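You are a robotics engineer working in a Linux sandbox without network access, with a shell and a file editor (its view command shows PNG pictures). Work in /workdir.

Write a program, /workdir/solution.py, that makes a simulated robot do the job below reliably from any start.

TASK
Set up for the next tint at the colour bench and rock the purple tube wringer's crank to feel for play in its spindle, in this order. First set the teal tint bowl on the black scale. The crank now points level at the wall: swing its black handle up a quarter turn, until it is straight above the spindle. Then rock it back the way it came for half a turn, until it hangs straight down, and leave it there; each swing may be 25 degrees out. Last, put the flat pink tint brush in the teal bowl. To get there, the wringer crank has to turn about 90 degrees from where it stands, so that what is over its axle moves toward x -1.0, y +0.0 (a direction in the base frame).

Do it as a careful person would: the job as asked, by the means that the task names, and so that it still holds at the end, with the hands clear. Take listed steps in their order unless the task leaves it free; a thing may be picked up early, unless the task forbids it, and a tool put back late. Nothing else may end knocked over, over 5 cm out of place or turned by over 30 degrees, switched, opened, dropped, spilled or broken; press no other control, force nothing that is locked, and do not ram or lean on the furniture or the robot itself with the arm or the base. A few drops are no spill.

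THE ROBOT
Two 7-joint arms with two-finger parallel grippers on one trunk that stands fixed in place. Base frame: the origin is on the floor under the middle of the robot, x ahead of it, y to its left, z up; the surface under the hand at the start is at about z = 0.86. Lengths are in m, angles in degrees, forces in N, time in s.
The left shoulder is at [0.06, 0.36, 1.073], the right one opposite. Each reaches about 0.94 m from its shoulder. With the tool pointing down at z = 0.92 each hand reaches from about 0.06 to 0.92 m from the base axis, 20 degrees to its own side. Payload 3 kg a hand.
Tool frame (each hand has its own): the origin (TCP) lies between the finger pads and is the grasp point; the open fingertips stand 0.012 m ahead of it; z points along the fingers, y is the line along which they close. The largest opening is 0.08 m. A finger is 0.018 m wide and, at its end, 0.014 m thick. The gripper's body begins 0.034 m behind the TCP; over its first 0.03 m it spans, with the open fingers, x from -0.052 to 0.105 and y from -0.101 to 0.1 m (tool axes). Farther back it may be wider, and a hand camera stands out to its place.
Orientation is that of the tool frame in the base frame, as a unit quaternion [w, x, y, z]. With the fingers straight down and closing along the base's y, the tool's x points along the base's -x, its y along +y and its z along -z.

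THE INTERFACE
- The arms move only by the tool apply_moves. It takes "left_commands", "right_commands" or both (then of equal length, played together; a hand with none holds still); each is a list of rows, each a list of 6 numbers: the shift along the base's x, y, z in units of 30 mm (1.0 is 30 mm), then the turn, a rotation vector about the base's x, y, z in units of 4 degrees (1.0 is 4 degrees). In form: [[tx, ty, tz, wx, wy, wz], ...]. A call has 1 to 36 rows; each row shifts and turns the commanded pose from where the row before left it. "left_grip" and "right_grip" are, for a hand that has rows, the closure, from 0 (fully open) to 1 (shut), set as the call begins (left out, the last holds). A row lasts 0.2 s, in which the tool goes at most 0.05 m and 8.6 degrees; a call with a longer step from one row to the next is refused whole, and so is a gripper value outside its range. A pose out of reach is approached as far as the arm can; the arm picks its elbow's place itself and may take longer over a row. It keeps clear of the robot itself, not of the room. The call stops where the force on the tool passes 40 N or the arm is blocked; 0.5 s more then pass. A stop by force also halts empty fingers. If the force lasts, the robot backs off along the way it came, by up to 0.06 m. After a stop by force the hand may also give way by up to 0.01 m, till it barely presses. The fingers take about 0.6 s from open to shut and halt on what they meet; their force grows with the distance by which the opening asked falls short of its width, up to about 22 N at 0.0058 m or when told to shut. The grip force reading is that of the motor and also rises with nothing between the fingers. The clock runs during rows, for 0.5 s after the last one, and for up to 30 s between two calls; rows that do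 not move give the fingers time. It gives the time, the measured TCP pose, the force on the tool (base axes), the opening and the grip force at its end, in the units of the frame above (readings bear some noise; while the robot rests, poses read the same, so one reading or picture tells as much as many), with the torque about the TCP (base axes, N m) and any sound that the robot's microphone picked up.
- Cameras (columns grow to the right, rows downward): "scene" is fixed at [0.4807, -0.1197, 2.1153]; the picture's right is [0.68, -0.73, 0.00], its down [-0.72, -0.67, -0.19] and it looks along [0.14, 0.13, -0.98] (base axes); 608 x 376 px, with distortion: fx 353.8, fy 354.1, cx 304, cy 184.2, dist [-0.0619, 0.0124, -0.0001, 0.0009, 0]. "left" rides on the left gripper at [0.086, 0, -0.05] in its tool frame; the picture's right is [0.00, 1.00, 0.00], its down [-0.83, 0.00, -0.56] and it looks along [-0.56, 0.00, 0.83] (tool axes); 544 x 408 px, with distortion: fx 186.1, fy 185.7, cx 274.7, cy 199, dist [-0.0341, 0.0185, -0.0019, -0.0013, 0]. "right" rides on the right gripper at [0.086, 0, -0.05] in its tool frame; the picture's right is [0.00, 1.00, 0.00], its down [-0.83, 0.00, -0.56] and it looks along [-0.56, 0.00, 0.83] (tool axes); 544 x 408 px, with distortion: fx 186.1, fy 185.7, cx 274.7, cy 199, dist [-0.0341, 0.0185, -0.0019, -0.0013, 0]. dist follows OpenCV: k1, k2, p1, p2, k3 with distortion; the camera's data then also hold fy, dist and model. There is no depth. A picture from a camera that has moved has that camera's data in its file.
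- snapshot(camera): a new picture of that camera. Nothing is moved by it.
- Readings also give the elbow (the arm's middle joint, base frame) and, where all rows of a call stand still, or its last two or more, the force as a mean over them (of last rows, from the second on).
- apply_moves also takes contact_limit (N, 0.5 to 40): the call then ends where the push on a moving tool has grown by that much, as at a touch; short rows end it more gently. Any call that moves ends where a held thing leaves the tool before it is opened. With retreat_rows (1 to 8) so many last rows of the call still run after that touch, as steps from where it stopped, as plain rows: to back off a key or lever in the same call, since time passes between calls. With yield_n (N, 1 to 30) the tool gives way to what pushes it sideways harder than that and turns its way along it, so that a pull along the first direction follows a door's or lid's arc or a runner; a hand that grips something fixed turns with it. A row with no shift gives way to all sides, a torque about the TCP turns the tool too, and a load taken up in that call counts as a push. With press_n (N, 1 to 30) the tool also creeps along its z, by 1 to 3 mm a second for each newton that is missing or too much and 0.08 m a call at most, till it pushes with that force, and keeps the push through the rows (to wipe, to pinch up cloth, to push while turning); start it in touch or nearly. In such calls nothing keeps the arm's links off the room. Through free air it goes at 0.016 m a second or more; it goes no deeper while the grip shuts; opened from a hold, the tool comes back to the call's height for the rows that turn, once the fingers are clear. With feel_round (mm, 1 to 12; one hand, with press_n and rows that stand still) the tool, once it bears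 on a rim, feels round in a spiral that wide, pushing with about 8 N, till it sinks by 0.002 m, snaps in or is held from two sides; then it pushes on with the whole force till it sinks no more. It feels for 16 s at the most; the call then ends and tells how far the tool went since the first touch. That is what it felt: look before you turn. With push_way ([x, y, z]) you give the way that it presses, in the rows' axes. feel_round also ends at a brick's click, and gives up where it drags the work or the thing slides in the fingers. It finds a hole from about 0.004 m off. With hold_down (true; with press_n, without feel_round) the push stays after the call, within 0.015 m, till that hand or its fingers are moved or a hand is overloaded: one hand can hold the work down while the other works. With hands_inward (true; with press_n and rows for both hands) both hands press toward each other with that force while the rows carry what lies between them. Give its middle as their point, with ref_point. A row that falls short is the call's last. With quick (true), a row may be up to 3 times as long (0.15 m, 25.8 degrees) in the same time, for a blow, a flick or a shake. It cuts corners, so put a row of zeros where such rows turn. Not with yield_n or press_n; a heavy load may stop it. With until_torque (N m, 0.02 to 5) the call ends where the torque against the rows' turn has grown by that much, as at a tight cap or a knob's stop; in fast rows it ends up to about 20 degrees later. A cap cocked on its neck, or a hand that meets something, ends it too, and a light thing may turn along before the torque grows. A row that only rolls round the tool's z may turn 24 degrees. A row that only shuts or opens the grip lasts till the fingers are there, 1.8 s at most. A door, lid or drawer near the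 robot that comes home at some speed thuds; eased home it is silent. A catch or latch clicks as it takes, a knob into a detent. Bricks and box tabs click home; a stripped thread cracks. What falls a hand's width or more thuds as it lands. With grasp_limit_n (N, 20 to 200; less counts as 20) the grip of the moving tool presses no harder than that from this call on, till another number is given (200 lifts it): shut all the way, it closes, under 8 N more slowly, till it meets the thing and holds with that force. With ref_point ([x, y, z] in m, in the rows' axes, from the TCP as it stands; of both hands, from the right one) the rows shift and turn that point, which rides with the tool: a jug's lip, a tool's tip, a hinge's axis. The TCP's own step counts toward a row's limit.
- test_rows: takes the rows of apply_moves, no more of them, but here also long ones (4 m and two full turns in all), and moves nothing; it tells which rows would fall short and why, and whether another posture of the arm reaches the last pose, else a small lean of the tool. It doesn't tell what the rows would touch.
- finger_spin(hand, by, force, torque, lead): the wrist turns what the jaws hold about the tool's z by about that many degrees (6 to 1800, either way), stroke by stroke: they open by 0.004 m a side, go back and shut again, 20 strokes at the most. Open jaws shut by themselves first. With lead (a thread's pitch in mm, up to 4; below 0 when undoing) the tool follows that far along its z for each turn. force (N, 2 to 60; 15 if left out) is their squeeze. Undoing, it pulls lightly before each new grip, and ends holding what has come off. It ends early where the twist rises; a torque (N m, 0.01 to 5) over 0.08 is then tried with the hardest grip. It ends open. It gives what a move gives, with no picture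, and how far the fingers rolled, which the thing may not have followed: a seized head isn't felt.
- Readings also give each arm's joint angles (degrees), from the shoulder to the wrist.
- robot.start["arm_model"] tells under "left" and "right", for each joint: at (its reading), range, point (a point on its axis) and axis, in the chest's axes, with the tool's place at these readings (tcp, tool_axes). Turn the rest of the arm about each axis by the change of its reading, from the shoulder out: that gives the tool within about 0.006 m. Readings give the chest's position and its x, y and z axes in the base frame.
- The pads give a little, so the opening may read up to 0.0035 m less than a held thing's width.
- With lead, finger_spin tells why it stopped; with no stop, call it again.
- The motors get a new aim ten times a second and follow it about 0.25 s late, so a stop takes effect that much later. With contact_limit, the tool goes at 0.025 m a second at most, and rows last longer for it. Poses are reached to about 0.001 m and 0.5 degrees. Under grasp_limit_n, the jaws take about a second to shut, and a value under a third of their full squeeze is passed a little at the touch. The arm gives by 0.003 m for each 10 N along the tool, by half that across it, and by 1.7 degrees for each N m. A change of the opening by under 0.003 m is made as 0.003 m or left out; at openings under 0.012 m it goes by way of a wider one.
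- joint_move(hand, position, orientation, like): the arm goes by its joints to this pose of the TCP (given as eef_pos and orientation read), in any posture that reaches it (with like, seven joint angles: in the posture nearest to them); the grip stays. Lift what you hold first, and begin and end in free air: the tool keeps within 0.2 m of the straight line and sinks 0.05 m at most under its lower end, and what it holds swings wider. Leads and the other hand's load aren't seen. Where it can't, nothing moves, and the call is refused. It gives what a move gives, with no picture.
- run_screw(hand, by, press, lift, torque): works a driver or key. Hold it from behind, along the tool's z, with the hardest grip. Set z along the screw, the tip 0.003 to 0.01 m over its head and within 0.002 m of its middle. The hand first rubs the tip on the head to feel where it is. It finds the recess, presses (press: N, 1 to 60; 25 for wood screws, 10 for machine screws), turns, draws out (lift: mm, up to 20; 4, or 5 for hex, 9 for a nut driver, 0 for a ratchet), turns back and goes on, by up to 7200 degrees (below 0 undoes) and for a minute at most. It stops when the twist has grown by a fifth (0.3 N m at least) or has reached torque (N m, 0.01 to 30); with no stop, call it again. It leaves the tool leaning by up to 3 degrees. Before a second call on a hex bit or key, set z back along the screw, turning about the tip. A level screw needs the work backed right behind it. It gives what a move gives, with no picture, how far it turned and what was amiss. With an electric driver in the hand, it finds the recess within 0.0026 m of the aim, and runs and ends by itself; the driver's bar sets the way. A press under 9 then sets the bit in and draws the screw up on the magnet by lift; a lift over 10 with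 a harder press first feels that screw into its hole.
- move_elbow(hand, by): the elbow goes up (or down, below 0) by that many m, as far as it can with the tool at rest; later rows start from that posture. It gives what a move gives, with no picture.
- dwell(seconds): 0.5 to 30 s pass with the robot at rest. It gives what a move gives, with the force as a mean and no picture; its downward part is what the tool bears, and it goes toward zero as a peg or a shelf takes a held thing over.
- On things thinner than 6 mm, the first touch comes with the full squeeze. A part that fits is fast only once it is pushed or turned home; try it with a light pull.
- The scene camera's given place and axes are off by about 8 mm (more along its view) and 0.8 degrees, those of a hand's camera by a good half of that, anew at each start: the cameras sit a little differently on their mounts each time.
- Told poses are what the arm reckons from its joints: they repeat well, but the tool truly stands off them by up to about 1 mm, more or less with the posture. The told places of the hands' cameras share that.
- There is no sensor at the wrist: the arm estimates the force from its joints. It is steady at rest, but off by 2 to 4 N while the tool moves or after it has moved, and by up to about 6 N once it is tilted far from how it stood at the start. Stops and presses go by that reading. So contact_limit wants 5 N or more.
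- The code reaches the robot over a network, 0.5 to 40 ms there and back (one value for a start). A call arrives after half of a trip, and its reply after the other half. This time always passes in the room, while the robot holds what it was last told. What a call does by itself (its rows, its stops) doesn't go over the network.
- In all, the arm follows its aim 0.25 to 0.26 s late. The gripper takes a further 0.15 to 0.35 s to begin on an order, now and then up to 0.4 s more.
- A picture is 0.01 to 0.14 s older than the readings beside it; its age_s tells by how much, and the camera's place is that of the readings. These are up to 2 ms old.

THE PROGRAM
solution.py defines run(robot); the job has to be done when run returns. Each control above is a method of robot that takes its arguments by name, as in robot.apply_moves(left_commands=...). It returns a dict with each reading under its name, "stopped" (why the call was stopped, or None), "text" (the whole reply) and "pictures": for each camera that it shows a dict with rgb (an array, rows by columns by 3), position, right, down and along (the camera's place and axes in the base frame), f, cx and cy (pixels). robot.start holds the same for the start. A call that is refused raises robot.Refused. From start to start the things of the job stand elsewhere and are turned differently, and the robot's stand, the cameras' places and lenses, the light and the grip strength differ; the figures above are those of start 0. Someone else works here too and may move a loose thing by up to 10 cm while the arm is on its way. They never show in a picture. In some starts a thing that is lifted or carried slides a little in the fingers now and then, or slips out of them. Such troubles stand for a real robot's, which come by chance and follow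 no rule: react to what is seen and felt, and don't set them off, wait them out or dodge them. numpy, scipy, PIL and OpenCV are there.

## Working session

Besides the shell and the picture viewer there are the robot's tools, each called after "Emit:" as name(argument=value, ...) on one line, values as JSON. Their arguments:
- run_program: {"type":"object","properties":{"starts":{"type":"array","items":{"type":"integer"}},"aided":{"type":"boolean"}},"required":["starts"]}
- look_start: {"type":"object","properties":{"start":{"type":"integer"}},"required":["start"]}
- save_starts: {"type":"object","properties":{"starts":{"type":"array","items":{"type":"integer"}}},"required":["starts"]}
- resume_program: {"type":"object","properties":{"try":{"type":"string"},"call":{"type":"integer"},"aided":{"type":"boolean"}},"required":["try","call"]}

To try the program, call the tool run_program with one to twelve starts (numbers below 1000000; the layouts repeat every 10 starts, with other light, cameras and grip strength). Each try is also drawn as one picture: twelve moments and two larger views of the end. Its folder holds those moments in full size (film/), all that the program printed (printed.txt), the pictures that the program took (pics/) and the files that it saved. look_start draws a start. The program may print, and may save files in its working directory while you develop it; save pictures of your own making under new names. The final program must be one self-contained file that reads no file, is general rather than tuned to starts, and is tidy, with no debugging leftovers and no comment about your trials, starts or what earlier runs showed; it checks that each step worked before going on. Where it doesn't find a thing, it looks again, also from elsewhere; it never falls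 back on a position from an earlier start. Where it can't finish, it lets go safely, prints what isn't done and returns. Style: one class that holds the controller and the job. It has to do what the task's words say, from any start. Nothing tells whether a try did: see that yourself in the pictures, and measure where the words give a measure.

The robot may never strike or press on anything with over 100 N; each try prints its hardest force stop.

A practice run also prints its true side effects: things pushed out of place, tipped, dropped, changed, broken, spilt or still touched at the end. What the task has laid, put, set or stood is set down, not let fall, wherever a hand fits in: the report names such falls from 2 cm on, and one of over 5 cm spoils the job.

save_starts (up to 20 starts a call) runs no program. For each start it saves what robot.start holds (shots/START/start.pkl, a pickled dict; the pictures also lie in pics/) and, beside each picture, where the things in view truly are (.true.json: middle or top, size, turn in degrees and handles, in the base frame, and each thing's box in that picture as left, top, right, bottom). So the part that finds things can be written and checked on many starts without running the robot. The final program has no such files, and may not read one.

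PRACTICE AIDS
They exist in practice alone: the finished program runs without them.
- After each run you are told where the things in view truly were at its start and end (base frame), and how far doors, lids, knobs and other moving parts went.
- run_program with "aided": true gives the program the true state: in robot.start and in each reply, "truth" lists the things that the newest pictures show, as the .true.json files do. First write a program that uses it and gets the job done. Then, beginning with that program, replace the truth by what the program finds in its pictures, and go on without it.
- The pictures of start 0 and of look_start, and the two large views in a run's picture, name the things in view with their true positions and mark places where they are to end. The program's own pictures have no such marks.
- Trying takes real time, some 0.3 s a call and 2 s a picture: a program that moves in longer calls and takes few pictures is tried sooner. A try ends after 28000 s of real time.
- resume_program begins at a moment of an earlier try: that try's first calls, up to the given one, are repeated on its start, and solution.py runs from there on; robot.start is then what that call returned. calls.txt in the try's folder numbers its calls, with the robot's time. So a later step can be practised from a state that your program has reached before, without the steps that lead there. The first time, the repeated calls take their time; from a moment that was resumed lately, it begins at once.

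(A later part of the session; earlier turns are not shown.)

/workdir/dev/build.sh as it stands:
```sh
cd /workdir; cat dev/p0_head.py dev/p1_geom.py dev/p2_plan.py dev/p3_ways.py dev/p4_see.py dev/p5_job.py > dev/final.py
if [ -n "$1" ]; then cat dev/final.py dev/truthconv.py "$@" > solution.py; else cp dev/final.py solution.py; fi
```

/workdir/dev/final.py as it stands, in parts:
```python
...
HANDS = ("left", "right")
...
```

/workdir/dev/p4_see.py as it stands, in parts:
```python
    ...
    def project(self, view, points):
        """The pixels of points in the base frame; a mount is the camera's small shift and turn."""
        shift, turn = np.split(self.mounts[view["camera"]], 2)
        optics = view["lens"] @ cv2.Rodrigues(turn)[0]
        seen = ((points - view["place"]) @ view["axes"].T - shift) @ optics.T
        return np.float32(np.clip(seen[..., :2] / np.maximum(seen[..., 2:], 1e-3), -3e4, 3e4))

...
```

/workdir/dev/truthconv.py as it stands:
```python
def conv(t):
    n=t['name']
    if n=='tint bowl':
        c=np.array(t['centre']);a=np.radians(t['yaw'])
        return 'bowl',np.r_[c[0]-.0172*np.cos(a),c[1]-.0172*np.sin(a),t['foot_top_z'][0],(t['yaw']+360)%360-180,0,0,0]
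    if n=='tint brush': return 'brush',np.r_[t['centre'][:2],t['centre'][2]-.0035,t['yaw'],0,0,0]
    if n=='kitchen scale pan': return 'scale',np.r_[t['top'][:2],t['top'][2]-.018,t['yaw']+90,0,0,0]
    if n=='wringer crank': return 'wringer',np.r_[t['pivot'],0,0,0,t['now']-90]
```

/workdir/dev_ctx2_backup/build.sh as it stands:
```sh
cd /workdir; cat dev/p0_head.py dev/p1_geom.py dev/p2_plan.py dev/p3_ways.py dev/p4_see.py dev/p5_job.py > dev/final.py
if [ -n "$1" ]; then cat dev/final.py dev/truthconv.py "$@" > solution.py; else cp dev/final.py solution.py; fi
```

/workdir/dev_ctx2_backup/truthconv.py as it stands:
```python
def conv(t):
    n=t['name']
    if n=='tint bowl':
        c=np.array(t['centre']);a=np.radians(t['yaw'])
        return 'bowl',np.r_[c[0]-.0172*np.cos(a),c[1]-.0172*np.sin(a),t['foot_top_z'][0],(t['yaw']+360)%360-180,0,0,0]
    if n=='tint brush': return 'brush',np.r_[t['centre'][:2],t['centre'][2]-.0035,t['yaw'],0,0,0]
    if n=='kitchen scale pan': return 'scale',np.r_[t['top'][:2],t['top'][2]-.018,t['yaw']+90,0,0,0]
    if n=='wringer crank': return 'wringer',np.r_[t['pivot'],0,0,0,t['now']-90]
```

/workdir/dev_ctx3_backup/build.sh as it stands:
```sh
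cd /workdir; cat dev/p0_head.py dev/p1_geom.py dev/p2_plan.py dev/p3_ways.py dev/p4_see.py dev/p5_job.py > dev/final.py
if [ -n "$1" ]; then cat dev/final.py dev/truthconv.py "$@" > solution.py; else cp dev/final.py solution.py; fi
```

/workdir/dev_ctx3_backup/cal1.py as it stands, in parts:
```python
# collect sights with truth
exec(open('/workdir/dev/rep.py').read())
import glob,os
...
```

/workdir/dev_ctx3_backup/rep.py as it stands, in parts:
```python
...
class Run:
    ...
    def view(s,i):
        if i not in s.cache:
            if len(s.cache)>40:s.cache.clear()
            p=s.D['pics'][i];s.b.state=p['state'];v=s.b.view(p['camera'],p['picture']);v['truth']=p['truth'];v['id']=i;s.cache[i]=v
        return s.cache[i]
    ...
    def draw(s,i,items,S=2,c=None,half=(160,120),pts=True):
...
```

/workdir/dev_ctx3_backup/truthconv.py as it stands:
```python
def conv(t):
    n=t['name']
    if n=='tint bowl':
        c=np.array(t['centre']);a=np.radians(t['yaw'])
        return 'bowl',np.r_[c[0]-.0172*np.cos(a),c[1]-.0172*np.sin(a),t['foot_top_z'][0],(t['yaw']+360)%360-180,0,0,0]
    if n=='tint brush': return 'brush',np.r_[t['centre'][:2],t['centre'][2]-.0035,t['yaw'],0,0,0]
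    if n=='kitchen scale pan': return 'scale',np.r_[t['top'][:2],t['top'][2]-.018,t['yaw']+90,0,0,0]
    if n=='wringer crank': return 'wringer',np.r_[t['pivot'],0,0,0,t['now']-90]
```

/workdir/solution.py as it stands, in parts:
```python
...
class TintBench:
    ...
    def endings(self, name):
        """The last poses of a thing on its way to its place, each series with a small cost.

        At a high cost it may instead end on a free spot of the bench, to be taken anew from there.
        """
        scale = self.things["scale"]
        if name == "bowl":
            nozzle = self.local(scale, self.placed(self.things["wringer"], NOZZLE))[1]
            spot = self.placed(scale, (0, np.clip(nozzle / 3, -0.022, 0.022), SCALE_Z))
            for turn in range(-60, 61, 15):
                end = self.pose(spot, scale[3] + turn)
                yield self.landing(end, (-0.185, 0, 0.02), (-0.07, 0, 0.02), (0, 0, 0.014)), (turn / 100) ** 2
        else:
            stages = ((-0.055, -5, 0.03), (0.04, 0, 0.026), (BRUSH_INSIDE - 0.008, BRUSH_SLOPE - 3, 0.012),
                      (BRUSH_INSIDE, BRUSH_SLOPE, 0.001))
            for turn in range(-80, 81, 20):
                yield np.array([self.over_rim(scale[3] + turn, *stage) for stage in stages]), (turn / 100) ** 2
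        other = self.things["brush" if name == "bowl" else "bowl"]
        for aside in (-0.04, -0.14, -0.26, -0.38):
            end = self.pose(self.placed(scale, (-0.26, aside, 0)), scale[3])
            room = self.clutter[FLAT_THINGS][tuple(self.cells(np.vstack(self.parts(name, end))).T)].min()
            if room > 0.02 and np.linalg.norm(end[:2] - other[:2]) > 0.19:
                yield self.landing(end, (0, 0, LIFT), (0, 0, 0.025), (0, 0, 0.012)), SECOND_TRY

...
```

View /workdir/runs/014_start100/film.png

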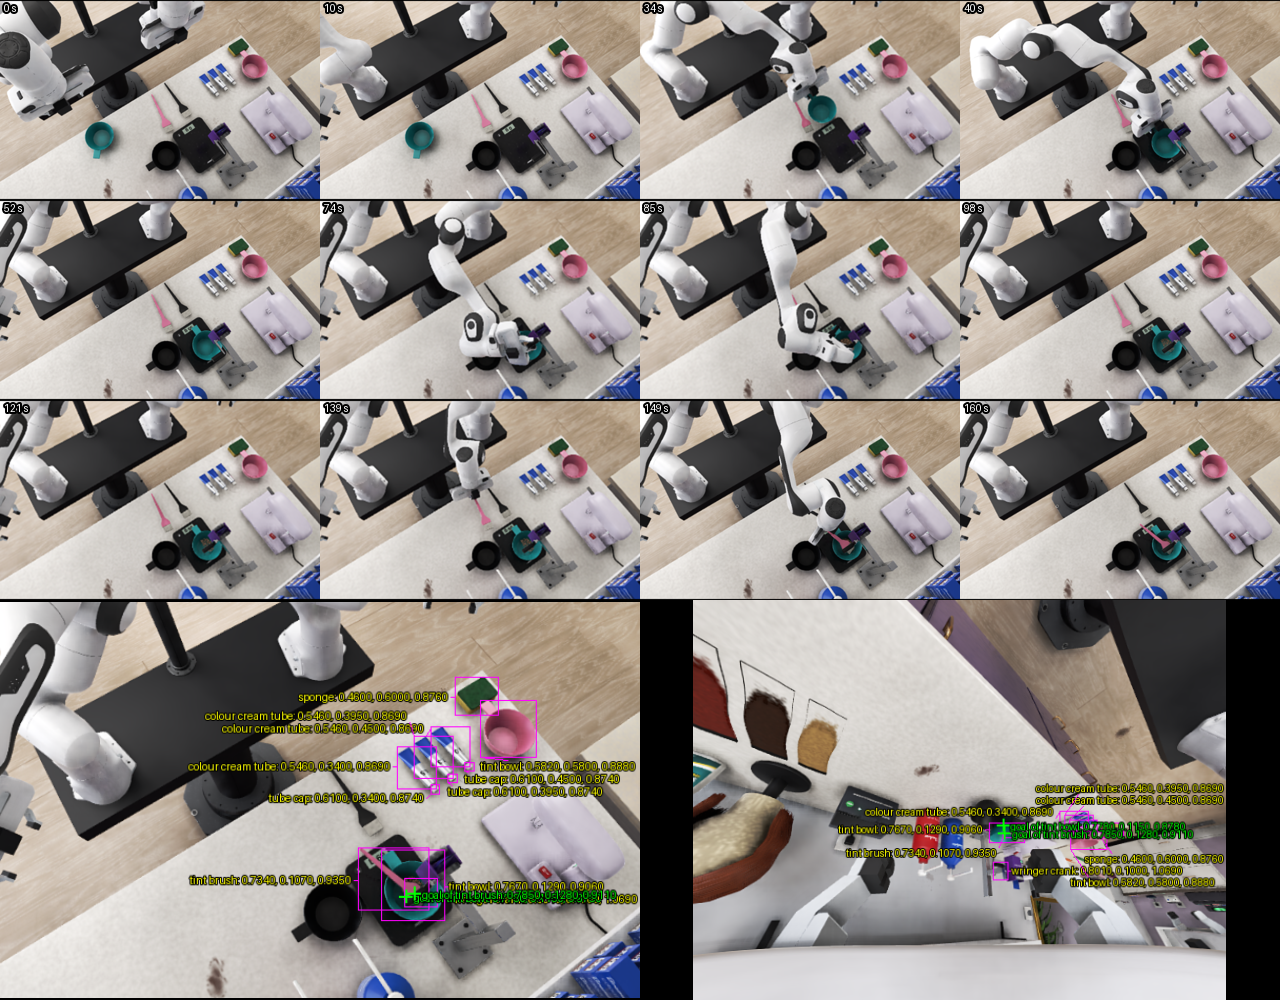

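View /workdir/runs/014_start108/film.png

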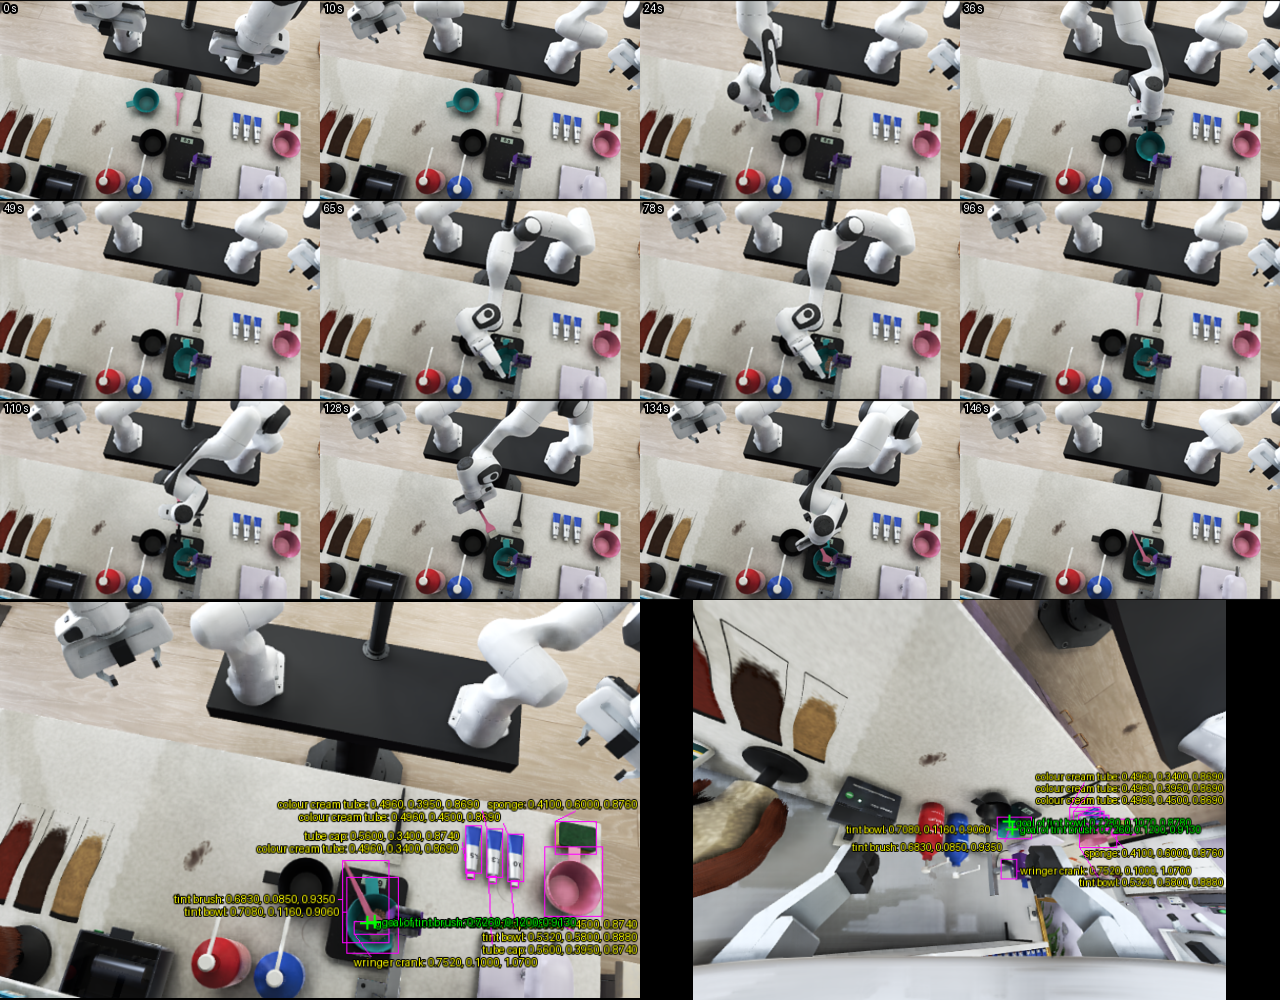

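Emit:
run_program(starts=[4210,5321,6432,7543,8654,9765,10876,11987,12098,13109,14212,15327])

```text
start 4210: the program ran to its end; ended at 163 s after 105 calls; force stops 0; side effects: none; picture: runs/015_start4210/film.png
truly, at the start (base frame, m): tint bowl middle [0.495, -0.262, 0.888], turned -37.0 degrees; kitchen scale pan top [0.778, 0.115, 0.878], turned -90.0 degrees; wringer crank middle [0.838, 0.1, 1.108], turned to 90.0 degrees (shut 0.0, open 360.0); tint brush middle [0.529, 0.052, 0.863], turned -8.0 degrees; colour cream tube middle [0.78, 0.16, 1.08], turned -90.0 degrees
truly, at the end (base frame, m): tint bowl middle [0.759, 0.129, 0.906], turned -179.0 degrees; kitchen scale pan top [0.778, 0.115, 0.878], turned -90.0 degrees; wringer crank middle [0.803, 0.1, 1.07], turned to 5.7 degrees (shut 0.0, open 360.0); tint brush middle [0.725, 0.108, 0.935], turned 22.0 degrees; sponge middle [0.46, 0.6, 0.876]; colour cream tube middle [0.546, 0.45, 0.869], turned -90.0 degrees; colour cream tube middle [0.546, 0.395, 0.869], turned -90.0 degrees; colour cream tube middle [0.546, 0.34, 0.869], turned -90.0 degrees; tint bowl middle [0.582, 0.58, 0.888], turned 180.0 degrees; tube cap middle [0.61, 0.45, 0.874], turned -90.0 degrees; tube cap middle [0.61, 0.395, 0.874], turned -90.0 degrees; tube cap middle [0.61, 0.34, 0.874], turned -90.0 degrees
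truly, parts that move: wringer crank turns from 0 (shut) to 360 (open) degrees: 90 at the start, 5.6 to 181.3 on the way, 5.7 at the end; 30 vol developer pump slides from 0 (shut) to 13 (open) mm: -0 at the start, -0 to -0 on the way, -0 at the end; kitchen scale tare button slides from 0 (shut) to 2 (open) mm: -0 at the start, -0 to -0 on the way, -0 at the end; foil feed button slides from 0 (shut) to 3 (open) mm: -0 at the start, -0 to -0 on the way, -0 at the end; far left top colour drawer slides from 0 (shut) to 352 (open) mm: 0.3 at the start, 0.3 to 0.3 on the way, 0.3 at the end; 20 vol developer pump slides from 0 (shut) to 13 (open) mm: -0 at the start, -0 to -0 on the way, -0 at the end; mixer switch turns from -12 (shut) to 12 (open) degrees: -12 at the start, -12 to -12 on the way, -12 at the end
The bowl has slid in the fingers
Done: set the teal bowl on the scale
Done: rock the wringer's crank
Done: put the pink brush in the bowl

start 5321: the program ran to its end; ended at 130 s after 91 calls; force stops 0; side effects: none; picture: runs/015_start5321/film.png
truly, at the start (base frame, m): tint bowl middle [0.45, -0.22, 0.888], turned 122.0 degrees; kitchen scale pan top [0.728, 0.142, 0.878], turned -90.0 degrees; wringer crank middle [0.788, 0.15, 1.108], turned to 90.0 degrees (shut 0.0, open 360.0); tint brush middle [0.465, 0.112, 0.863], turned 0.0 degrees; colour cream tube middle [0.73, 0.21, 1.08], turned -90.0 degrees
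truly, at the end (base frame, m): tint bowl middle [0.709, 0.158, 0.906], turned -160.0 degrees; kitchen scale pan top [0.728, 0.142, 0.878], turned -90.0 degrees; wringer crank middle [0.753, 0.15, 1.07], turned to 5.9 degrees (shut 0.0, open 360.0); tint brush middle [0.675, 0.14, 0.935], turned 24.0 degrees; colour cream tube middle [0.496, 0.445, 0.869], turned -90.0 degrees; colour cream tube middle [0.496, 0.5, 0.869], turned -90.0 degrees; colour cream tube middle [0.496, 0.39, 0.869], turned -90.0 degrees; tube cap middle [0.56, 0.445, 0.874], turned -90.0 degrees; tube cap middle [0.56, 0.5, 0.874], turned -90.0 degrees; sponge middle [0.41, 0.65, 0.876]; tube cap middle [0.56, 0.39, 0.874], turned -90.0 degrees; tint bowl middle [0.532, 0.63, 0.888], turned 180.0 degrees
truly, parts that move: wringer crank turns from 0 (shut) to 360 (open) degrees: 90 at the start, 5.9 to 180.3 on the way, 5.9 at the end; kitchen scale tare button slides from 0 (shut) to 2 (open) mm: -0 at the start, -0 to -0 on the way, -0 at the end; 30 vol developer pump slides from 0 (shut) to 13 (open) mm: -0 at the start, -0 to -0 on the way, -0 at the end; far left top colour drawer slides from 0 (shut) to 352 (open) mm: 0.3 at the start, 0.3 to 0.3 on the way, 0.3 at the end; 20 vol developer pump slides from 0 (shut) to 13 (open) mm: -0 at the start, -0 to -0 on the way, -0 at the end; mixer switch turns from -12 (shut) to 12 (open) degrees: -12 at the start, -12 to -12 on the way, -12 at the end; mixer head turns from 0 (shut) to 65 (open) degrees: -0 at the start, -0 to -0 on the way, -0 at the end
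Done: set the teal bowl on the scale
Done: rock the wringer's crank
Done: put the pink brush in the bowl

start 6432: the program ran to its end; ended at 148 s after 100 calls; force stops 0; side effects: none; picture: runs/015_start6432/film.png
truly, at the start (base frame, m): tint bowl middle [0.601, -0.033, 0.888], turned 86.0 degrees; kitchen scale pan top [0.828, 0.153, 0.878], turned -90.0 degrees; wringer crank middle [0.888, 0.05, 1.108], turned to 90.0 degrees (shut 0.0, open 360.0); tint brush middle [0.565, 0.123, 0.863], turned 0.0 degrees
truly, at the end (base frame, m): tint bowl middle [0.81, 0.139, 0.906], turned -177.0 degrees; kitchen scale pan top [0.828, 0.153, 0.878], turned -90.0 degrees; wringer crank middle [0.857, 0.05, 1.07], turned to 12.5 degrees (shut 0.0, open 360.0); tint brush middle [0.773, 0.137, 0.934], turned 3.0 degrees; sponge middle [0.51, 0.55, 0.876]; colour cream tube middle [0.596, 0.4, 0.869], turned -90.0 degrees; colour cream tube middle [0.596, 0.345, 0.869], turned -90.0 degrees; tint bowl middle [0.632, 0.53, 0.888], turned 180.0 degrees
truly, parts that move: wringer crank turns from 0 (shut) to 360 (open) degrees: 90 at the start, 12.5 to 175.8 on the way, 12.5 at the end; kitchen scale tare button slides from 0 (shut) to 2 (open) mm: -0 at the start, -0 to -0 on the way, -0 at the end; 20 vol developer pump slides from 0 (shut) to 13 (open) mm: -0 at the start, -0 to -0 on the way, -0 at the end; 30 vol developer pump slides from 0 (shut) to 13 (open) mm: -0 at the start, -0 to -0 on the way, -0 at the end; far left top colour drawer slides from 0 (shut) to 352 (open) mm: 0.3 at the start, 0.3 to 0.3 on the way, 0.3 at the end; mixer whisk turns from 0 (shut) to 360 (open) degrees: 0 at the start, 0 to 0 on the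 way, 0 at the end; mixer switch turns from -12 (shut) to 12 (open) degrees: -12 at the start, -12 to -12 on the way, -12 at the end
The bowl lies elsewhere now
Done: set the teal bowl on the scale
Done: rock the wringer's crank
Done: put the pink brush in the bowl

start 7543: the program ran to its end; ended at 131 s after 90 calls; force stops 0; side effects: none; picture: runs/015_start7543/film.png
truly, at the start (base frame, m): tint bowl middle [0.42, -0.123, 0.888], turned -175.0 degrees; kitchen scale pan top [0.678, 0.216, 0.878], turned -90.0 degrees; wringer crank middle [0.738, 0.1, 1.108], turned to 90.0 degrees (shut 0.0, open 360.0); tint brush middle [0.378, 0.123, 0.863], turned -3.0 degrees
truly, at the end (base frame, m): tint bowl middle [0.663, 0.203, 0.906], turned 150.0 degrees; kitchen scale pan top [0.678, 0.216, 0.878], turned -90.0 degrees; wringer crank middle [0.706, 0.1, 1.07], turned to 10.1 degrees (shut 0.0, open 360.0); tint brush middle [0.624, 0.195, 0.935], turned -1.0 degrees; colour cream tube middle [0.446, 0.45, 0.869], turned -90.0 degrees; colour cream tube middle [0.446, 0.395, 0.869], turned -90.0 degrees; tube cap middle [0.51, 0.45, 0.874], turned -90.0 degrees; sponge middle [0.36, 0.6, 0.876]; tint bowl middle [0.482, 0.58, 0.888], turned 180.0 degrees; tube cap middle [0.51, 0.395, 0.874], turned -90.0 degrees; colour cream tube middle [0.446, 0.34, 0.869], turned -90.0 degrees; tube cap middle [0.51, 0.34, 0.874], turned -90.0 degrees; tint brush middle [0.415, 0.256, 0.863], turned 0.0 degrees
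truly, parts that move: wringer crank turns from 0 (shut) to 360 (open) degrees: 90 at the start, 10 to 180.9 on the way, 10.1 at the end; kitchen scale tare button slides from 0 (shut) to 2 (open) mm: -0 at the start, -0 to -0 on the way, -0 at the end; far left top colour drawer slides from 0 (shut) to 352 (open) mm: 0.3 at the start, 0.3 to 0.3 on the way, 0.3 at the end; mixer whisk turns from 0 (shut) to 360 (open) degrees: 0 at the start, 0 to 0 on the way, 0 at the end; mixer switch turns from -12 (shut) to 12 (open) degrees: -12 at the start, -12 to -12 on the way, -12 at the end; mixer head turns from 0 (shut) to 65 (open) degrees: -0 at the start, -0 to -0 on the way, -0 at the end; 20 vol developer pump slides from 0 (shut) to 13 (open) mm: -0 at the start, -0 to -0 on the way, -0 at the end; 30 vol developer pump slides from 0 (shut) to 13 (open) mm: -0 at the start, -0 to -0 on the way, -0 at the end
Done: set the teal bowl on the scale
Done: rock the wringer's crank
Done: put the pink brush in the bowl

start 8654: the program ran to its end; ended at 132 s after 90 calls; force stops 0; side effects: none; picture: runs/015_start8654/film.png
truly, at the start (base frame, m): tint bowl middle [0.469, -0.242, 0.888], turned 139.0 degrees; kitchen scale pan top [0.728, 0.043, 0.878], turned -90.0 degrees; wringer crank middle [0.788, 0.05, 1.108], turned to 90.0 degrees (shut 0.0, open 360.0); tint brush middle [0.444, -0.026, 0.863], turned -6.0 degrees
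truly, at the end (base frame, m): tint bowl middle [0.709, 0.058, 0.906], turned -163.0 degrees; kitchen scale pan top [0.728, 0.043, 0.878], turned -90.0 degrees; wringer crank middle [0.754, 0.05, 1.07], turned to 7.5 degrees (shut 0.0, open 360.0); tint brush middle [0.675, 0.042, 0.935], turned 20.0 degrees; sponge middle [0.41, 0.55, 0.876]; colour cream tube middle [0.496, 0.4, 0.869], turned -90.0 degrees; tint bowl middle [0.532, 0.53, 0.888], turned 180.0 degrees; colour cream tube middle [0.496, 0.345, 0.869], turned -90.0 degrees; tube cap middle [0.56, 0.4, 0.874], turned -90.0 degrees; tube cap middle [0.56, 0.345, 0.874], turned -90.0 degrees; colour cream tube middle [0.496, 0.29, 0.869], turned -90.0 degrees; tube cap middle [0.56, 0.29, 0.874], turned -90.0 degrees
truly, parts that move: wringer crank turns from 0 (shut) to 360 (open) degrees: 90 at the start, 7.5 to 181.3 on the way, 7.5 at the end; kitchen scale tare button slides from 0 (shut) to 2 (open) mm: -0 at the start, -0 to -0 on the way, -0 at the end; 30 vol developer pump slides from 0 (shut) to 13 (open) mm: -0 at the start, -0 to -0 on the way, -0 at the end; 20 vol developer pump slides from 0 (shut) to 13 (open) mm: -0 at the start, -0 to -0 on the way, -0 at the end; far left top colour drawer slides from 0 (shut) to 352 (open) mm: 0.3 at the start, 0.3 to 0.3 on the way, 0.3 at the end; mixer switch turns from -12 (shut) to 12 (open) degrees: -12 at the start, -12 to -12 on the way, -12 at the end; mixer head turns from 0 (shut) to 65 (open) degrees: -0 at the start, -0 to -0 on the way, -0 at the end
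Done: set the teal bowl on the scale
Done: rock the wringer's crank
Done: put the pink brush in the bowl

start 9765: the program ran to its end; ended at 145 s after 99 calls; force stops 0; side effects: none; picture: runs/015_start9765/film.png
truly, at the start (base frame, m): tint bowl middle [0.535, -0.282, 0.888], turned -116.0 degrees; kitchen scale pan top [0.778, 0.086, 0.878], turned -90.0 degrees; wringer crank middle [0.838, 0.05, 1.108], turned to 90.0 degrees (shut 0.0, open 360.0); tint brush middle [0.515, 0.056, 0.863], turned 0.0 degrees
truly, at the end (base frame, m): tint bowl middle [0.757, 0.093, 0.906], turned -180.0 degrees; kitchen scale pan top [0.778, 0.086, 0.878], turned -90.0 degrees; wringer crank middle [0.802, 0.05, 1.07], turned to 4.4 degrees (shut 0.0, open 360.0); tint brush middle [0.719, 0.093, 0.934], turned 0.0 degrees; sponge middle [0.46, 0.55, 0.876]; colour cream tube middle [0.546, 0.4, 0.869], turned -90.0 degrees; tint bowl middle [0.582, 0.53, 0.888], turned 180.0 degrees; colour cream tube middle [0.546, 0.345, 0.869], turned -90.0 degrees; tube cap middle [0.61, 0.4, 0.874], turned -90.0 degrees; colour cream tube middle [0.546, 0.29, 0.869], turned -90.0 degrees; tube cap middle [0.61, 0.345, 0.874], turned -90.0 degrees
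truly, parts that move: wringer crank turns from 0 (shut) to 360 (open) degrees: 90 at the start, 4.4 to 177.2 on the way, 4.4 at the end; 30 vol developer pump slides from 0 (shut) to 13 (open) mm: -0 at the start, -0 to -0 on the way, -0 at the end; kitchen scale tare button slides from 0 (shut) to 2 (open) mm: -0 at the start, -0 to -0 on the way, -0 at the end; far left top colour drawer slides from 0 (shut) to 352 (open) mm: 0.3 at the start, 0.3 to 0.3 on the way, 0.3 at the end; 20 vol developer pump slides from 0 (shut) to 13 (open) mm: -0 at the start, -0 to -0 on the way, -0 at the end; mixer switch turns from -12 (shut) to 12 (open) degrees: -12 at the start, -12 to -12 on the way, -12 at the end; mixer head turns from 0 (shut) to 65 (open) degrees: -0 at the start, -0 to -0 on the way, -0 at the end
Done: set the teal bowl on the scale
Done: rock the wringer's crank
The brush lies elsewhere now
Done: put the pink brush in the bowl

start 10876: the program ran to its end; ended at 169 s after 111 calls; force stops 0; side effects: none; picture: runs/015_start10876/film.png
truly, at the start (base frame, m): tint bowl middle [0.584, -0.156, 0.888], turned -154.0 degrees; kitchen scale pan top [0.728, 0.224, 0.878], turned -90.0 degrees; wringer crank middle [0.788, 0.1, 1.108], turned to 90.0 degrees (shut 0.0, open 360.0); tint brush middle [0.465, 0.194, 0.863], turned 0.0 degrees; colour cream tube middle [0.73, 0.16, 1.08], turned -90.0 degrees
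truly, at the end (base frame, m): tint bowl middle [0.709, 0.191, 0.906], turned -179.0 degrees; kitchen scale pan top [0.728, 0.224, 0.878], turned -90.0 degrees; wringer crank middle [0.751, 0.1, 1.069], turned to 3.3 degrees (shut 0.0, open 360.0); tint brush middle [0.671, 0.191, 0.934], turned 1.0 degrees; colour cream tube middle [0.496, 0.45, 0.869], turned -90.0 degrees; sponge middle [0.41, 0.6, 0.876]; colour cream tube middle [0.496, 0.395, 0.869], turned -90.0 degrees; colour cream tube middle [0.496, 0.34, 0.869], turned -90.0 degrees; tube cap middle [0.56, 0.45, 0.874], turned -90.0 degrees; tint bowl middle [0.532, 0.58, 0.888], turned 180.0 degrees; tube cap middle [0.56, 0.395, 0.874], turned -90.0 degrees; tube cap middle [0.56, 0.34, 0.874], turned -90.0 degrees; tint brush middle [0.465, 0.264, 0.863], turned 0.0 degrees
truly, parts that move: wringer crank turns from 0 (shut) to 360 (open) degrees: 90 at the start, 3.2 to 179.9 on the way, 3.3 at the end; 30 vol developer pump slides from 0 (shut) to 13 (open) mm: -0 at the start, -0 to -0 on the way, -0 at the end; 20 vol developer pump slides from 0 (shut) to 13 (open) mm: -0 at the start, -0 to -0 on the way, -0 at the end; kitchen scale tare button slides from 0 (shut) to 2 (open) mm: -0 at the start, -0 to -0 on the way, -0 at the end; far left top colour drawer slides from 0 (shut) to 352 (open) mm: 0.3 at the start, 0.3 to 0.3 on the way, 0.3 at the end; mixer whisk turns from 0 (shut) to 360 (open) degrees: 0 at the start, 0 to 0 on the way, 0 at the end; mixer switch turns from -12 (shut) to 12 (open) degrees: -12 at the start, -12 to -12 on the way, -12 at the end; mixer head turns from 0 (shut) to 65 (open) degrees: -0 at the start, -0 to -0 on the way, -0 at the end
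The right hand stopped short: stopped in row 7 (right hand): the held thing left the tool; the commanded pose is now the measured one
The bowl has slid in the fingers
Done: set the teal bowl on the scale
Done: rock the wringer's crank
Done: put the pink brush in the bowl

start 11987: the program ran to its end; ended at 148 s after 92 calls; force stops 0; side effects: none; picture: runs/015_start11987/film.png
truly, at the start (base frame, m): tint bowl middle [0.552, -0.082, 0.888], turned -7.0 degrees; kitchen scale pan top [0.828, 0.193, 0.878], turned -90.0 degrees; wringer crank middle [0.888, 0.05, 1.108], turned to 90.0 degrees (shut 0.0, open 360.0); tint brush middle [0.555, 0.138, 0.863], turned -168.0 degrees
truly, at the end (base frame, m): tint bowl middle [0.812, 0.175, 0.906], turned 166.0 degrees; kitchen scale pan top [0.828, 0.193, 0.878], turned -90.0 degrees; wringer crank middle [0.856, 0.05, 1.07], turned to 10.9 degrees (shut 0.0, open 360.0); tint brush middle [0.773, 0.17, 0.935], turned 1.0 degrees; sponge middle [0.51, 0.55, 0.876]; colour cream tube middle [0.596, 0.4, 0.869], turned -90.0 degrees; colour cream tube middle [0.596, 0.345, 0.869], turned -90.0 degrees; tint bowl middle [0.632, 0.53, 0.888], turned 180.0 degrees
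truly, parts that move: wringer crank turns from 0 (shut) to 360 (open) degrees: 90 at the start, 10.8 to 174 on the way, 10.9 at the end; 20 vol developer pump slides from 0 (shut) to 13 (open) mm: -0 at the start, -0 to -0 on the way, -0 at the end; 30 vol developer pump slides from 0 (shut) to 13 (open) mm: -0 at the start, -0 to -0 on the way, -0 at the end; far left top colour drawer slides from 0 (shut) to 352 (open) mm: 0.3 at the start, 0.3 to 0.3 on the way, 0.3 at the end; mixer whisk turns from 0 (shut) to 360 (open) degrees: 0 at the start, 0 to 0 on the way, 0 at the end; kitchen scale tare button slides from 0 (shut) to 2 (open) mm: -0 at the start, -0 to -0 on the way, -0 at the end; mixer switch turns from -12 (shut) to 12 (open) degrees: -12 at the start, -12 to -12 on the way, -12 at the end; mixer head turns from 0 (shut) to 65 (open) degrees: -0 at the start, -0 to -0 on the way, -0 at the end
Done: set the teal bowl on the scale
Done: rock the wringer's crank
Done: put the pink brush in the bowl

start 12098: the program ran to its end; ended at 143 s after 91 calls; force stops 0; side effects: none; picture: runs/015_start12098/film.png
truly, at the start (base frame, m): tint bowl middle [0.479, -0.147, 0.888], turned -63.0 degrees; kitchen scale pan top [0.728, 0.107, 0.878], turned -90.0 degrees; wringer crank middle [0.788, 0.1, 1.108], turned to 90.0 degrees (shut 0.0, open 360.0); tint brush middle [0.453, 0.035, 0.863], turned -173.0 degrees; colour cream tube middle [0.73, 0.16, 1.08], turned -90.0 degrees
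truly, at the end (base frame, m): tint bowl middle [0.709, 0.119, 0.906], turned -165.0 degrees; kitchen scale pan top [0.728, 0.107, 0.878], turned -90.0 degrees; wringer crank middle [0.753, 0.1, 1.07], turned to 5.4 degrees (shut 0.0, open 360.0); tint brush middle [0.67, 0.122, 0.935], turned 1.0 degrees; colour cream tube middle [0.496, 0.45, 0.869], turned -90.0 degrees; sponge middle [0.41, 0.6, 0.876]; colour cream tube middle [0.496, 0.395, 0.869], turned -90.0 degrees; tube cap middle [0.56, 0.45, 0.874], turned -90.0 degrees; colour cream tube middle [0.496, 0.34, 0.869], turned -90.0 degrees; tint bowl middle [0.532, 0.58, 0.888], turned 180.0 degrees; tube cap middle [0.56, 0.395, 0.874], turned -90.0 degrees; tube cap middle [0.56, 0.34, 0.874], turned -90.0 degrees
truly, parts that move: wringer crank turns from 0 (shut) to 360 (open) degrees: 90 at the start, 5.4 to 175.9 on the way, 5.4 at the end; kitchen scale tare button slides from 0 (shut) to 2 (open) mm: -0 at the start, -0 to -0 on the way, -0 at the end; 30 vol developer pump slides from 0 (shut) to 13 (open) mm: -0 at the start, -0 to -0 on the way, -0 at the end; 20 vol developer pump slides from 0 (shut) to 13 (open) mm: -0 at the start, -0 to -0 on the way, -0 at the end; mixer switch turns from -12 (shut) to 12 (open) degrees: -12 at the start, -12 to -12 on the way, -12 at the end; mixer head turns from 0 (shut) to 65 (open) degrees: -0 at the start, -0 to -0 on the way, -0 at the end; far left top colour drawer slides from 0 (shut) to 352 (open) mm: 0.3 at the start, 0.3 to 0.3 on the way, 0.3 at the end
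Done: set the teal bowl on the scale
Done: rock the wringer's crank
Done: put the pink brush in the bowl

start 13109: the program ran to its end; ended at 133 s after 90 calls; force stops 0; side effects: none; picture: runs/015_start13109/film.png
truly, at the start (base frame, m): tint bowl middle [0.386, -0.224, 0.888], turned -26.0 degrees; kitchen scale pan top [0.678, 0.125, 0.878], turned -90.0 degrees; wringer crank middle [0.738, 0.1, 1.108], turned to 90.0 degrees (shut 0.0, open 360.0); tint brush middle [0.439, 0.029, 0.863], turned -43.0 degrees; colour cream tube middle [0.68, 0.16, 1.08], turned -90.0 degrees; 30 vol developer pump middle [0.804, -0.19, 1.105], slid to -0.0 (shut 0.0, open 0.013)
truly, at the end (base frame, m): tint bowl middle [0.661, 0.125, 0.906], turned -149.0 degrees; kitchen scale pan top [0.678, 0.125, 0.878], turned -90.0 degrees; wringer crank middle [0.703, 0.1, 1.07], turned to 5.4 degrees (shut 0.0, open 360.0); tint brush middle [0.621, 0.133, 0.934], turned 1.0 degrees; colour cream tube middle [0.446, 0.45, 0.869], turned -90.0 degrees; colour cream tube middle [0.446, 0.395, 0.869], turned -90.0 degrees; tube cap middle [0.51, 0.45, 0.874], turned -90.0 degrees; sponge middle [0.36, 0.6, 0.876]; tint bowl middle [0.482, 0.58, 0.888], turned 180.0 degrees; tube cap middle [0.51, 0.395, 0.874], turned -90.0 degrees; colour cream tube middle [0.446, 0.34, 0.869], turned -90.0 degrees; tube cap middle [0.51, 0.34, 0.874], turned -90.0 degrees
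truly, parts that move: wringer crank turns from 0 (shut) to 360 (open) degrees: 90 at the start, 5.4 to 180.5 on the way, 5.4 at the end; 30 vol developer pump slides from 0 (shut) to 13 (open) mm: -0 at the start, -0 to -0 on the way, -0 at the end; kitchen scale tare button slides from 0 (shut) to 2 (open) mm: -0 at the start, -0 to -0 on the way, -0 at the end; 20 vol developer pump slides from 0 (shut) to 13 (open) mm: -0 at the start, -0 to -0 on the way, -0 at the end; mixer switch turns from -12 (shut) to 12 (open) degrees: -12 at the start, -12 to -12 on the way, -12 at the end; mixer head turns from 0 (shut) to 65 (open) degrees: -0 at the start, -0 to -0 on the way, -0 at the end; far left top colour drawer slides from 0 (shut) to 352 (open) mm: 0.3 at the start, 0.3 to 0.3 on the way, 0.3 at the end
Done: set the teal bowl on the scale
Done: rock the wringer's crank
Done: put the pink brush in the bowl

start 14212: the program ran to its end; ended at 136 s after 92 calls; force stops 0; side effects: none; picture: runs/015_start14212/film.png
truly, at the start (base frame, m): tint bowl middle [0.601, -0.033, 0.888], turned 86.0 degrees; kitchen scale pan top [0.828, 0.153, 0.878], turned -90.0 degrees; wringer crank middle [0.888, 0.05, 1.108], turned to 90.0 degrees (shut 0.0, open 360.0); tint brush middle [0.565, 0.123, 0.863], turned 0.0 degrees
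truly, at the end (base frame, m): tint bowl middle [0.81, 0.136, 0.906], turned 179.0 degrees; kitchen scale pan top [0.828, 0.153, 0.878], turned -90.0 degrees; wringer crank middle [0.855, 0.05, 1.07], turned to 8.4 degrees (shut 0.0, open 360.0); tint brush middle [0.772, 0.136, 0.935], turned 0.0 degrees; sponge middle [0.51, 0.55, 0.876]; colour cream tube middle [0.596, 0.4, 0.869], turned -90.0 degrees; colour cream tube middle [0.596, 0.345, 0.869], turned -90.0 degrees; tint bowl middle [0.632, 0.53, 0.888], turned 180.0 degrees
truly, parts that move: wringer crank turns from 0 (shut) to 360 (open) degrees: 90 at the start, 8.4 to 177.9 on the way, 8.4 at the end; kitchen scale tare button slides from 0 (shut) to 2 (open) mm: -0 at the start, -0 to -0 on the way, -0 at the end; 20 vol developer pump slides from 0 (shut) to 13 (open) mm: -0 at the start, -0 to -0 on the way, -0 at the end; far left top colour drawer slides from 0 (shut) to 352 (open) mm: 0.3 at the start, 0.3 to 0.3 on the way, 0.3 at the end; mixer whisk turns from 0 (shut) to 360 (open) degrees: 0 at the start, 0 to 0 on the way, 0 at the end; mixer switch turns from -12 (shut) to 12 (open) degrees: -12 at the start, -12 to -12 on the way, -12 at the end; 30 vol developer pump slides from 0 (shut) to 13 (open) mm: -0 at the start, -0 to -0 on the way, -0 at the end
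Done: set the teal bowl on the scale
Done: rock the wringer's crank
Done: put the pink brush in the bowl

start 15327: the program ran to its end; ended at 149 s after 92 calls; force stops 0; side effects: none; picture: runs/015_start15327/film.png
truly, at the start (base frame, m): tint bowl middle [0.552, -0.082, 0.888], turned -7.0 degrees; kitchen scale pan top [0.828, 0.193, 0.878], turned -90.0 degrees; wringer crank middle [0.888, 0.05, 1.108], turned to 90.0 degrees (shut 0.0, open 360.0); tint brush middle [0.555, 0.138, 0.863], turned -168.0 degrees
truly, at the end (base frame, m): tint bowl middle [0.809, 0.175, 0.906], turned 167.0 degrees; kitchen scale pan top [0.828, 0.193, 0.878], turned -90.0 degrees; wringer crank middle [0.856, 0.05, 1.07], turned to 10.1 degrees (shut 0.0, open 360.0); tint brush middle [0.77, 0.171, 0.935], turned 0.0 degrees; sponge middle [0.51, 0.55, 0.876]; colour cream tube middle [0.596, 0.4, 0.869], turned -90.0 degrees; colour cream tube middle [0.596, 0.345, 0.869], turned -90.0 degrees; tint bowl middle [0.632, 0.53, 0.888], turned 180.0 degrees
truly, parts that move: wringer crank turns from 0 (shut) to 360 (open) degrees: 90 at the start, 10.1 to 172.1 on the way, 10.1 at the end; kitchen scale tare button slides from 0 (shut) to 2 (open) mm: -0 at the start, -0 to -0 on the way, -0 at the end; 20 vol developer pump slides from 0 (shut) to 13 (open) mm: -0 at the start, -0 to -0 on the way, -0 at the end; 30 vol developer pump slides from 0 (shut) to 13 (open) mm: -0 at the start, -0 to -0 on the way, -0 at the end; far left top colour drawer slides from 0 (shut) to 352 (open) mm: 0.3 at the start, 0.3 to 0.3 on the way, 0.3 at the end; mixer whisk turns from 0 (shut) to 360 (open) degrees: 0 at the start, 0 to 0 on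 the way, 0 at the end; mixer switch turns from -12 (shut) to 12 (open) degrees: -12 at the start, -12 to -12 on the way, -12 at the end
Done: set the teal bowl on the scale
Done: rock the wringer's crank
Done: put the pink brush in the bowl
```

View /workdir/runs/015_start10876/film.png

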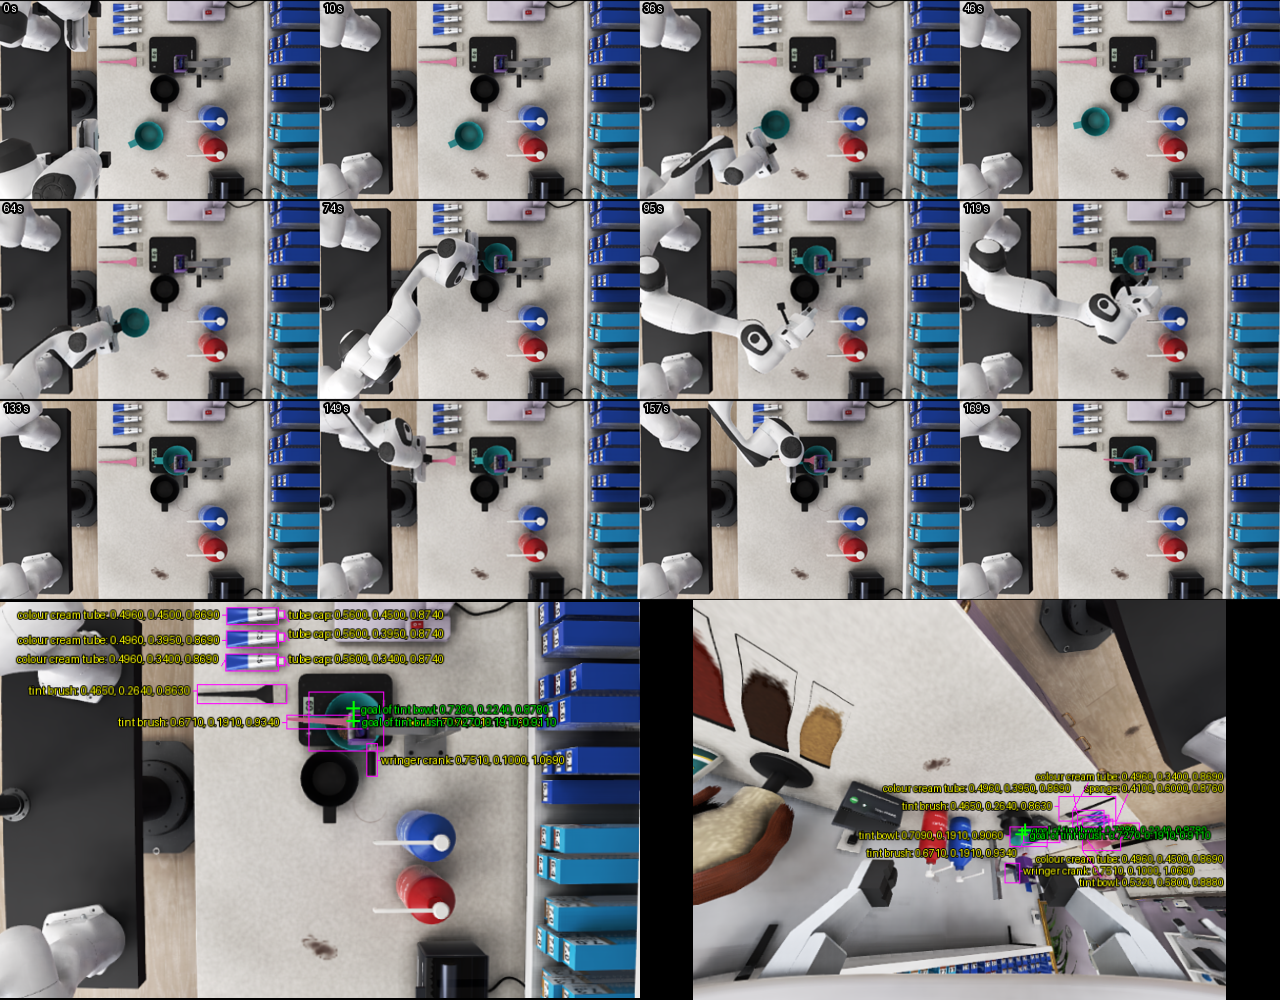

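```bash
cd /workdir; cp solution.py /workdir/dev/good_22of22.py; sh dev/build.sh dev/log.py; sed -i 's/np.clip(nozzle \/ 3, -0.022, 0.022)/0 * nozzle/' solution.py; grep -c '0 \* nozzle' solution.py
```

```text
1
```

Emit:
run_program(starts=[47,41], aided=true)

```text
start 47: the program ran to its end; ended at 145 s after 92 calls; force stops 0; side effects: none; picture: runs/016_start47/film.png
truly, at the start (base frame, m): tint bowl middle [0.552, -0.082, 0.888], turned -7.0 degrees; kitchen scale pan top [0.828, 0.193, 0.878], turned -90.0 degrees; wringer crank middle [0.888, 0.05, 1.108], turned to 90.0 degrees (shut 0.0, open 360.0); tint brush middle [0.555, 0.138, 0.863], turned -168.0 degrees
truly, at the end (base frame, m): tint bowl middle [0.815, 0.196, 0.906], turned -178.0 degrees; kitchen scale pan top [0.828, 0.193, 0.878], turned -90.0 degrees; wringer crank middle [0.855, 0.05, 1.07], turned to 8.2 degrees (shut 0.0, open 360.0); tint brush middle [0.777, 0.198, 0.935], turned -1.0 degrees; sponge middle [0.51, 0.55, 0.876]; colour cream tube middle [0.596, 0.4, 0.869], turned -90.0 degrees; colour cream tube middle [0.596, 0.345, 0.869], turned -90.0 degrees; tint bowl middle [0.632, 0.53, 0.888], turned 180.0 degrees
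truly, parts that move: wringer crank turns from 0 (shut) to 360 (open) degrees: 90 at the start, 8.2 to 173.7 on the way, 8.2 at the end; kitchen scale tare button slides from 0 (shut) to 2 (open) mm: -0 at the start, -0 to -0 on the way, -0 at the end; 20 vol developer pump slides from 0 (shut) to 13 (open) mm: -0 at the start, -0 to -0 on the way, -0 at the end; 30 vol developer pump slides from 0 (shut) to 13 (open) mm: -0 at the start, -0 to -0 on the way, -0 at the end; far left top colour drawer slides from 0 (shut) to 352 (open) mm: 0.3 at the start, 0.3 to 0.3 on the way, 0.3 at the end; mixer whisk turns from 0 (shut) to 360 (open) degrees: 0 at the start, 0 to 0 on the way, 0 at the end; mixer switch turns from -12 (shut) to 12 (open) degrees: -12 at the start, -12 to -12 on the way, -12 at the end; mixer head turns from 0 (shut) to 65 (open) degrees: -0 at the start, -0 to -0 on the way, -0 at the end
Done: set the teal bowl on the scale
Done: rock the wringer's crank
Done: put the pink brush in the bowl

start 41: the program ran to its end; ended at 137 s after 97 calls; force stops 0; side effects: none; picture: runs/016_start41/film.png
truly, at the start (base frame, m): tint bowl middle [0.45, -0.22, 0.888], turned 122.0 degrees; kitchen scale pan top [0.728, 0.142, 0.878], turned -90.0 degrees; wringer crank middle [0.788, 0.15, 1.108], turned to 90.0 degrees (shut 0.0, open 360.0); tint brush middle [0.465, 0.112, 0.863], turned 0.0 degrees
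truly, at the end (base frame, m): tint bowl middle [0.713, 0.136, 0.906], turned -164.0 degrees; kitchen scale pan top [0.728, 0.142, 0.878], turned -90.0 degrees; wringer crank middle [0.751, 0.15, 1.069], turned to 2.7 degrees (shut 0.0, open 360.0); tint brush middle [0.678, 0.121, 0.935], turned 20.0 degrees; colour cream tube middle [0.496, 0.445, 0.869], turned -90.0 degrees; colour cream tube middle [0.496, 0.5, 0.869], turned -90.0 degrees; colour cream tube middle [0.496, 0.39, 0.869], turned -90.0 degrees; tube cap middle [0.56, 0.445, 0.874], turned -90.0 degrees; tube cap middle [0.56, 0.5, 0.874], turned -90.0 degrees; sponge middle [0.41, 0.65, 0.876]; tube cap middle [0.56, 0.39, 0.874], turned -90.0 degrees; tint bowl middle [0.532, 0.63, 0.888], turned 180.0 degrees
truly, parts that move: wringer crank turns from 0 (shut) to 360 (open) degrees: 90 at the start, 2.7 to 180.6 on the way, 2.7 at the end; kitchen scale tare button slides from 0 (shut) to 2 (open) mm: -0 at the start, -0 to -0 on the way, -0 at the end; 30 vol developer pump slides from 0 (shut) to 13 (open) mm: -0 at the start, -0 to -0 on the way, -0 at the end; far left top colour drawer slides from 0 (shut) to 352 (open) mm: 0.3 at the start, 0.3 to 0.3 on the way, 0.3 at the end; 20 vol developer pump slides from 0 (shut) to 13 (open) mm: -0 at the start, -0 to -0 on the way, -0 at the end; mixer switch turns from -12 (shut) to 12 (open) degrees: -12 at the start, -12 to -12 on the way, -12 at the end
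Done: set the teal bowl on the scale
Done: rock the wringer's crank
The brush lies elsewhere now
Done: put the pink brush in the bowl
```

```bash
cd /workdir; cp dev/good_22of22.py solution.py; md5sum solution.py
```

```text
aa4891f3848991a28d86a68026872fde  solution.py
```

```bash
cd /workdir; cat > /tmp/a.py <<'E'
exec(open('/workdir/dev/rep.py').read())
rows=[]
for d in ('016_start47','016_start41','012_start37'):
    r=Run(d);b=r.b
    E=[e for e in r.D['log'] if e['kind']=='hold' and e['name']=='brush'][0]
    L=[e for e in r.D['log'] if e['kind']=='locate' and e['name']=='brush' and len(e['views'])==3][0]
    ids=[L['views'][0],L['views'][2],E['views'][HANDS.index(E['hand'])]]
    rows.append(np.hstack([cv2.resize(r.draw(i,[],S=4,c=b.project(r.view(i),E['things']['bowl'][None,:3]+(0,0,.03))[0],half=h),(480,360)) for i,h in zip(ids,((48,36),(64,48),(120,90)))]))
cv2.imwrite('/tmp/v.png',np.vstack(rows))
E
python3 /tmp/a.py
```

```text
(no output)
```

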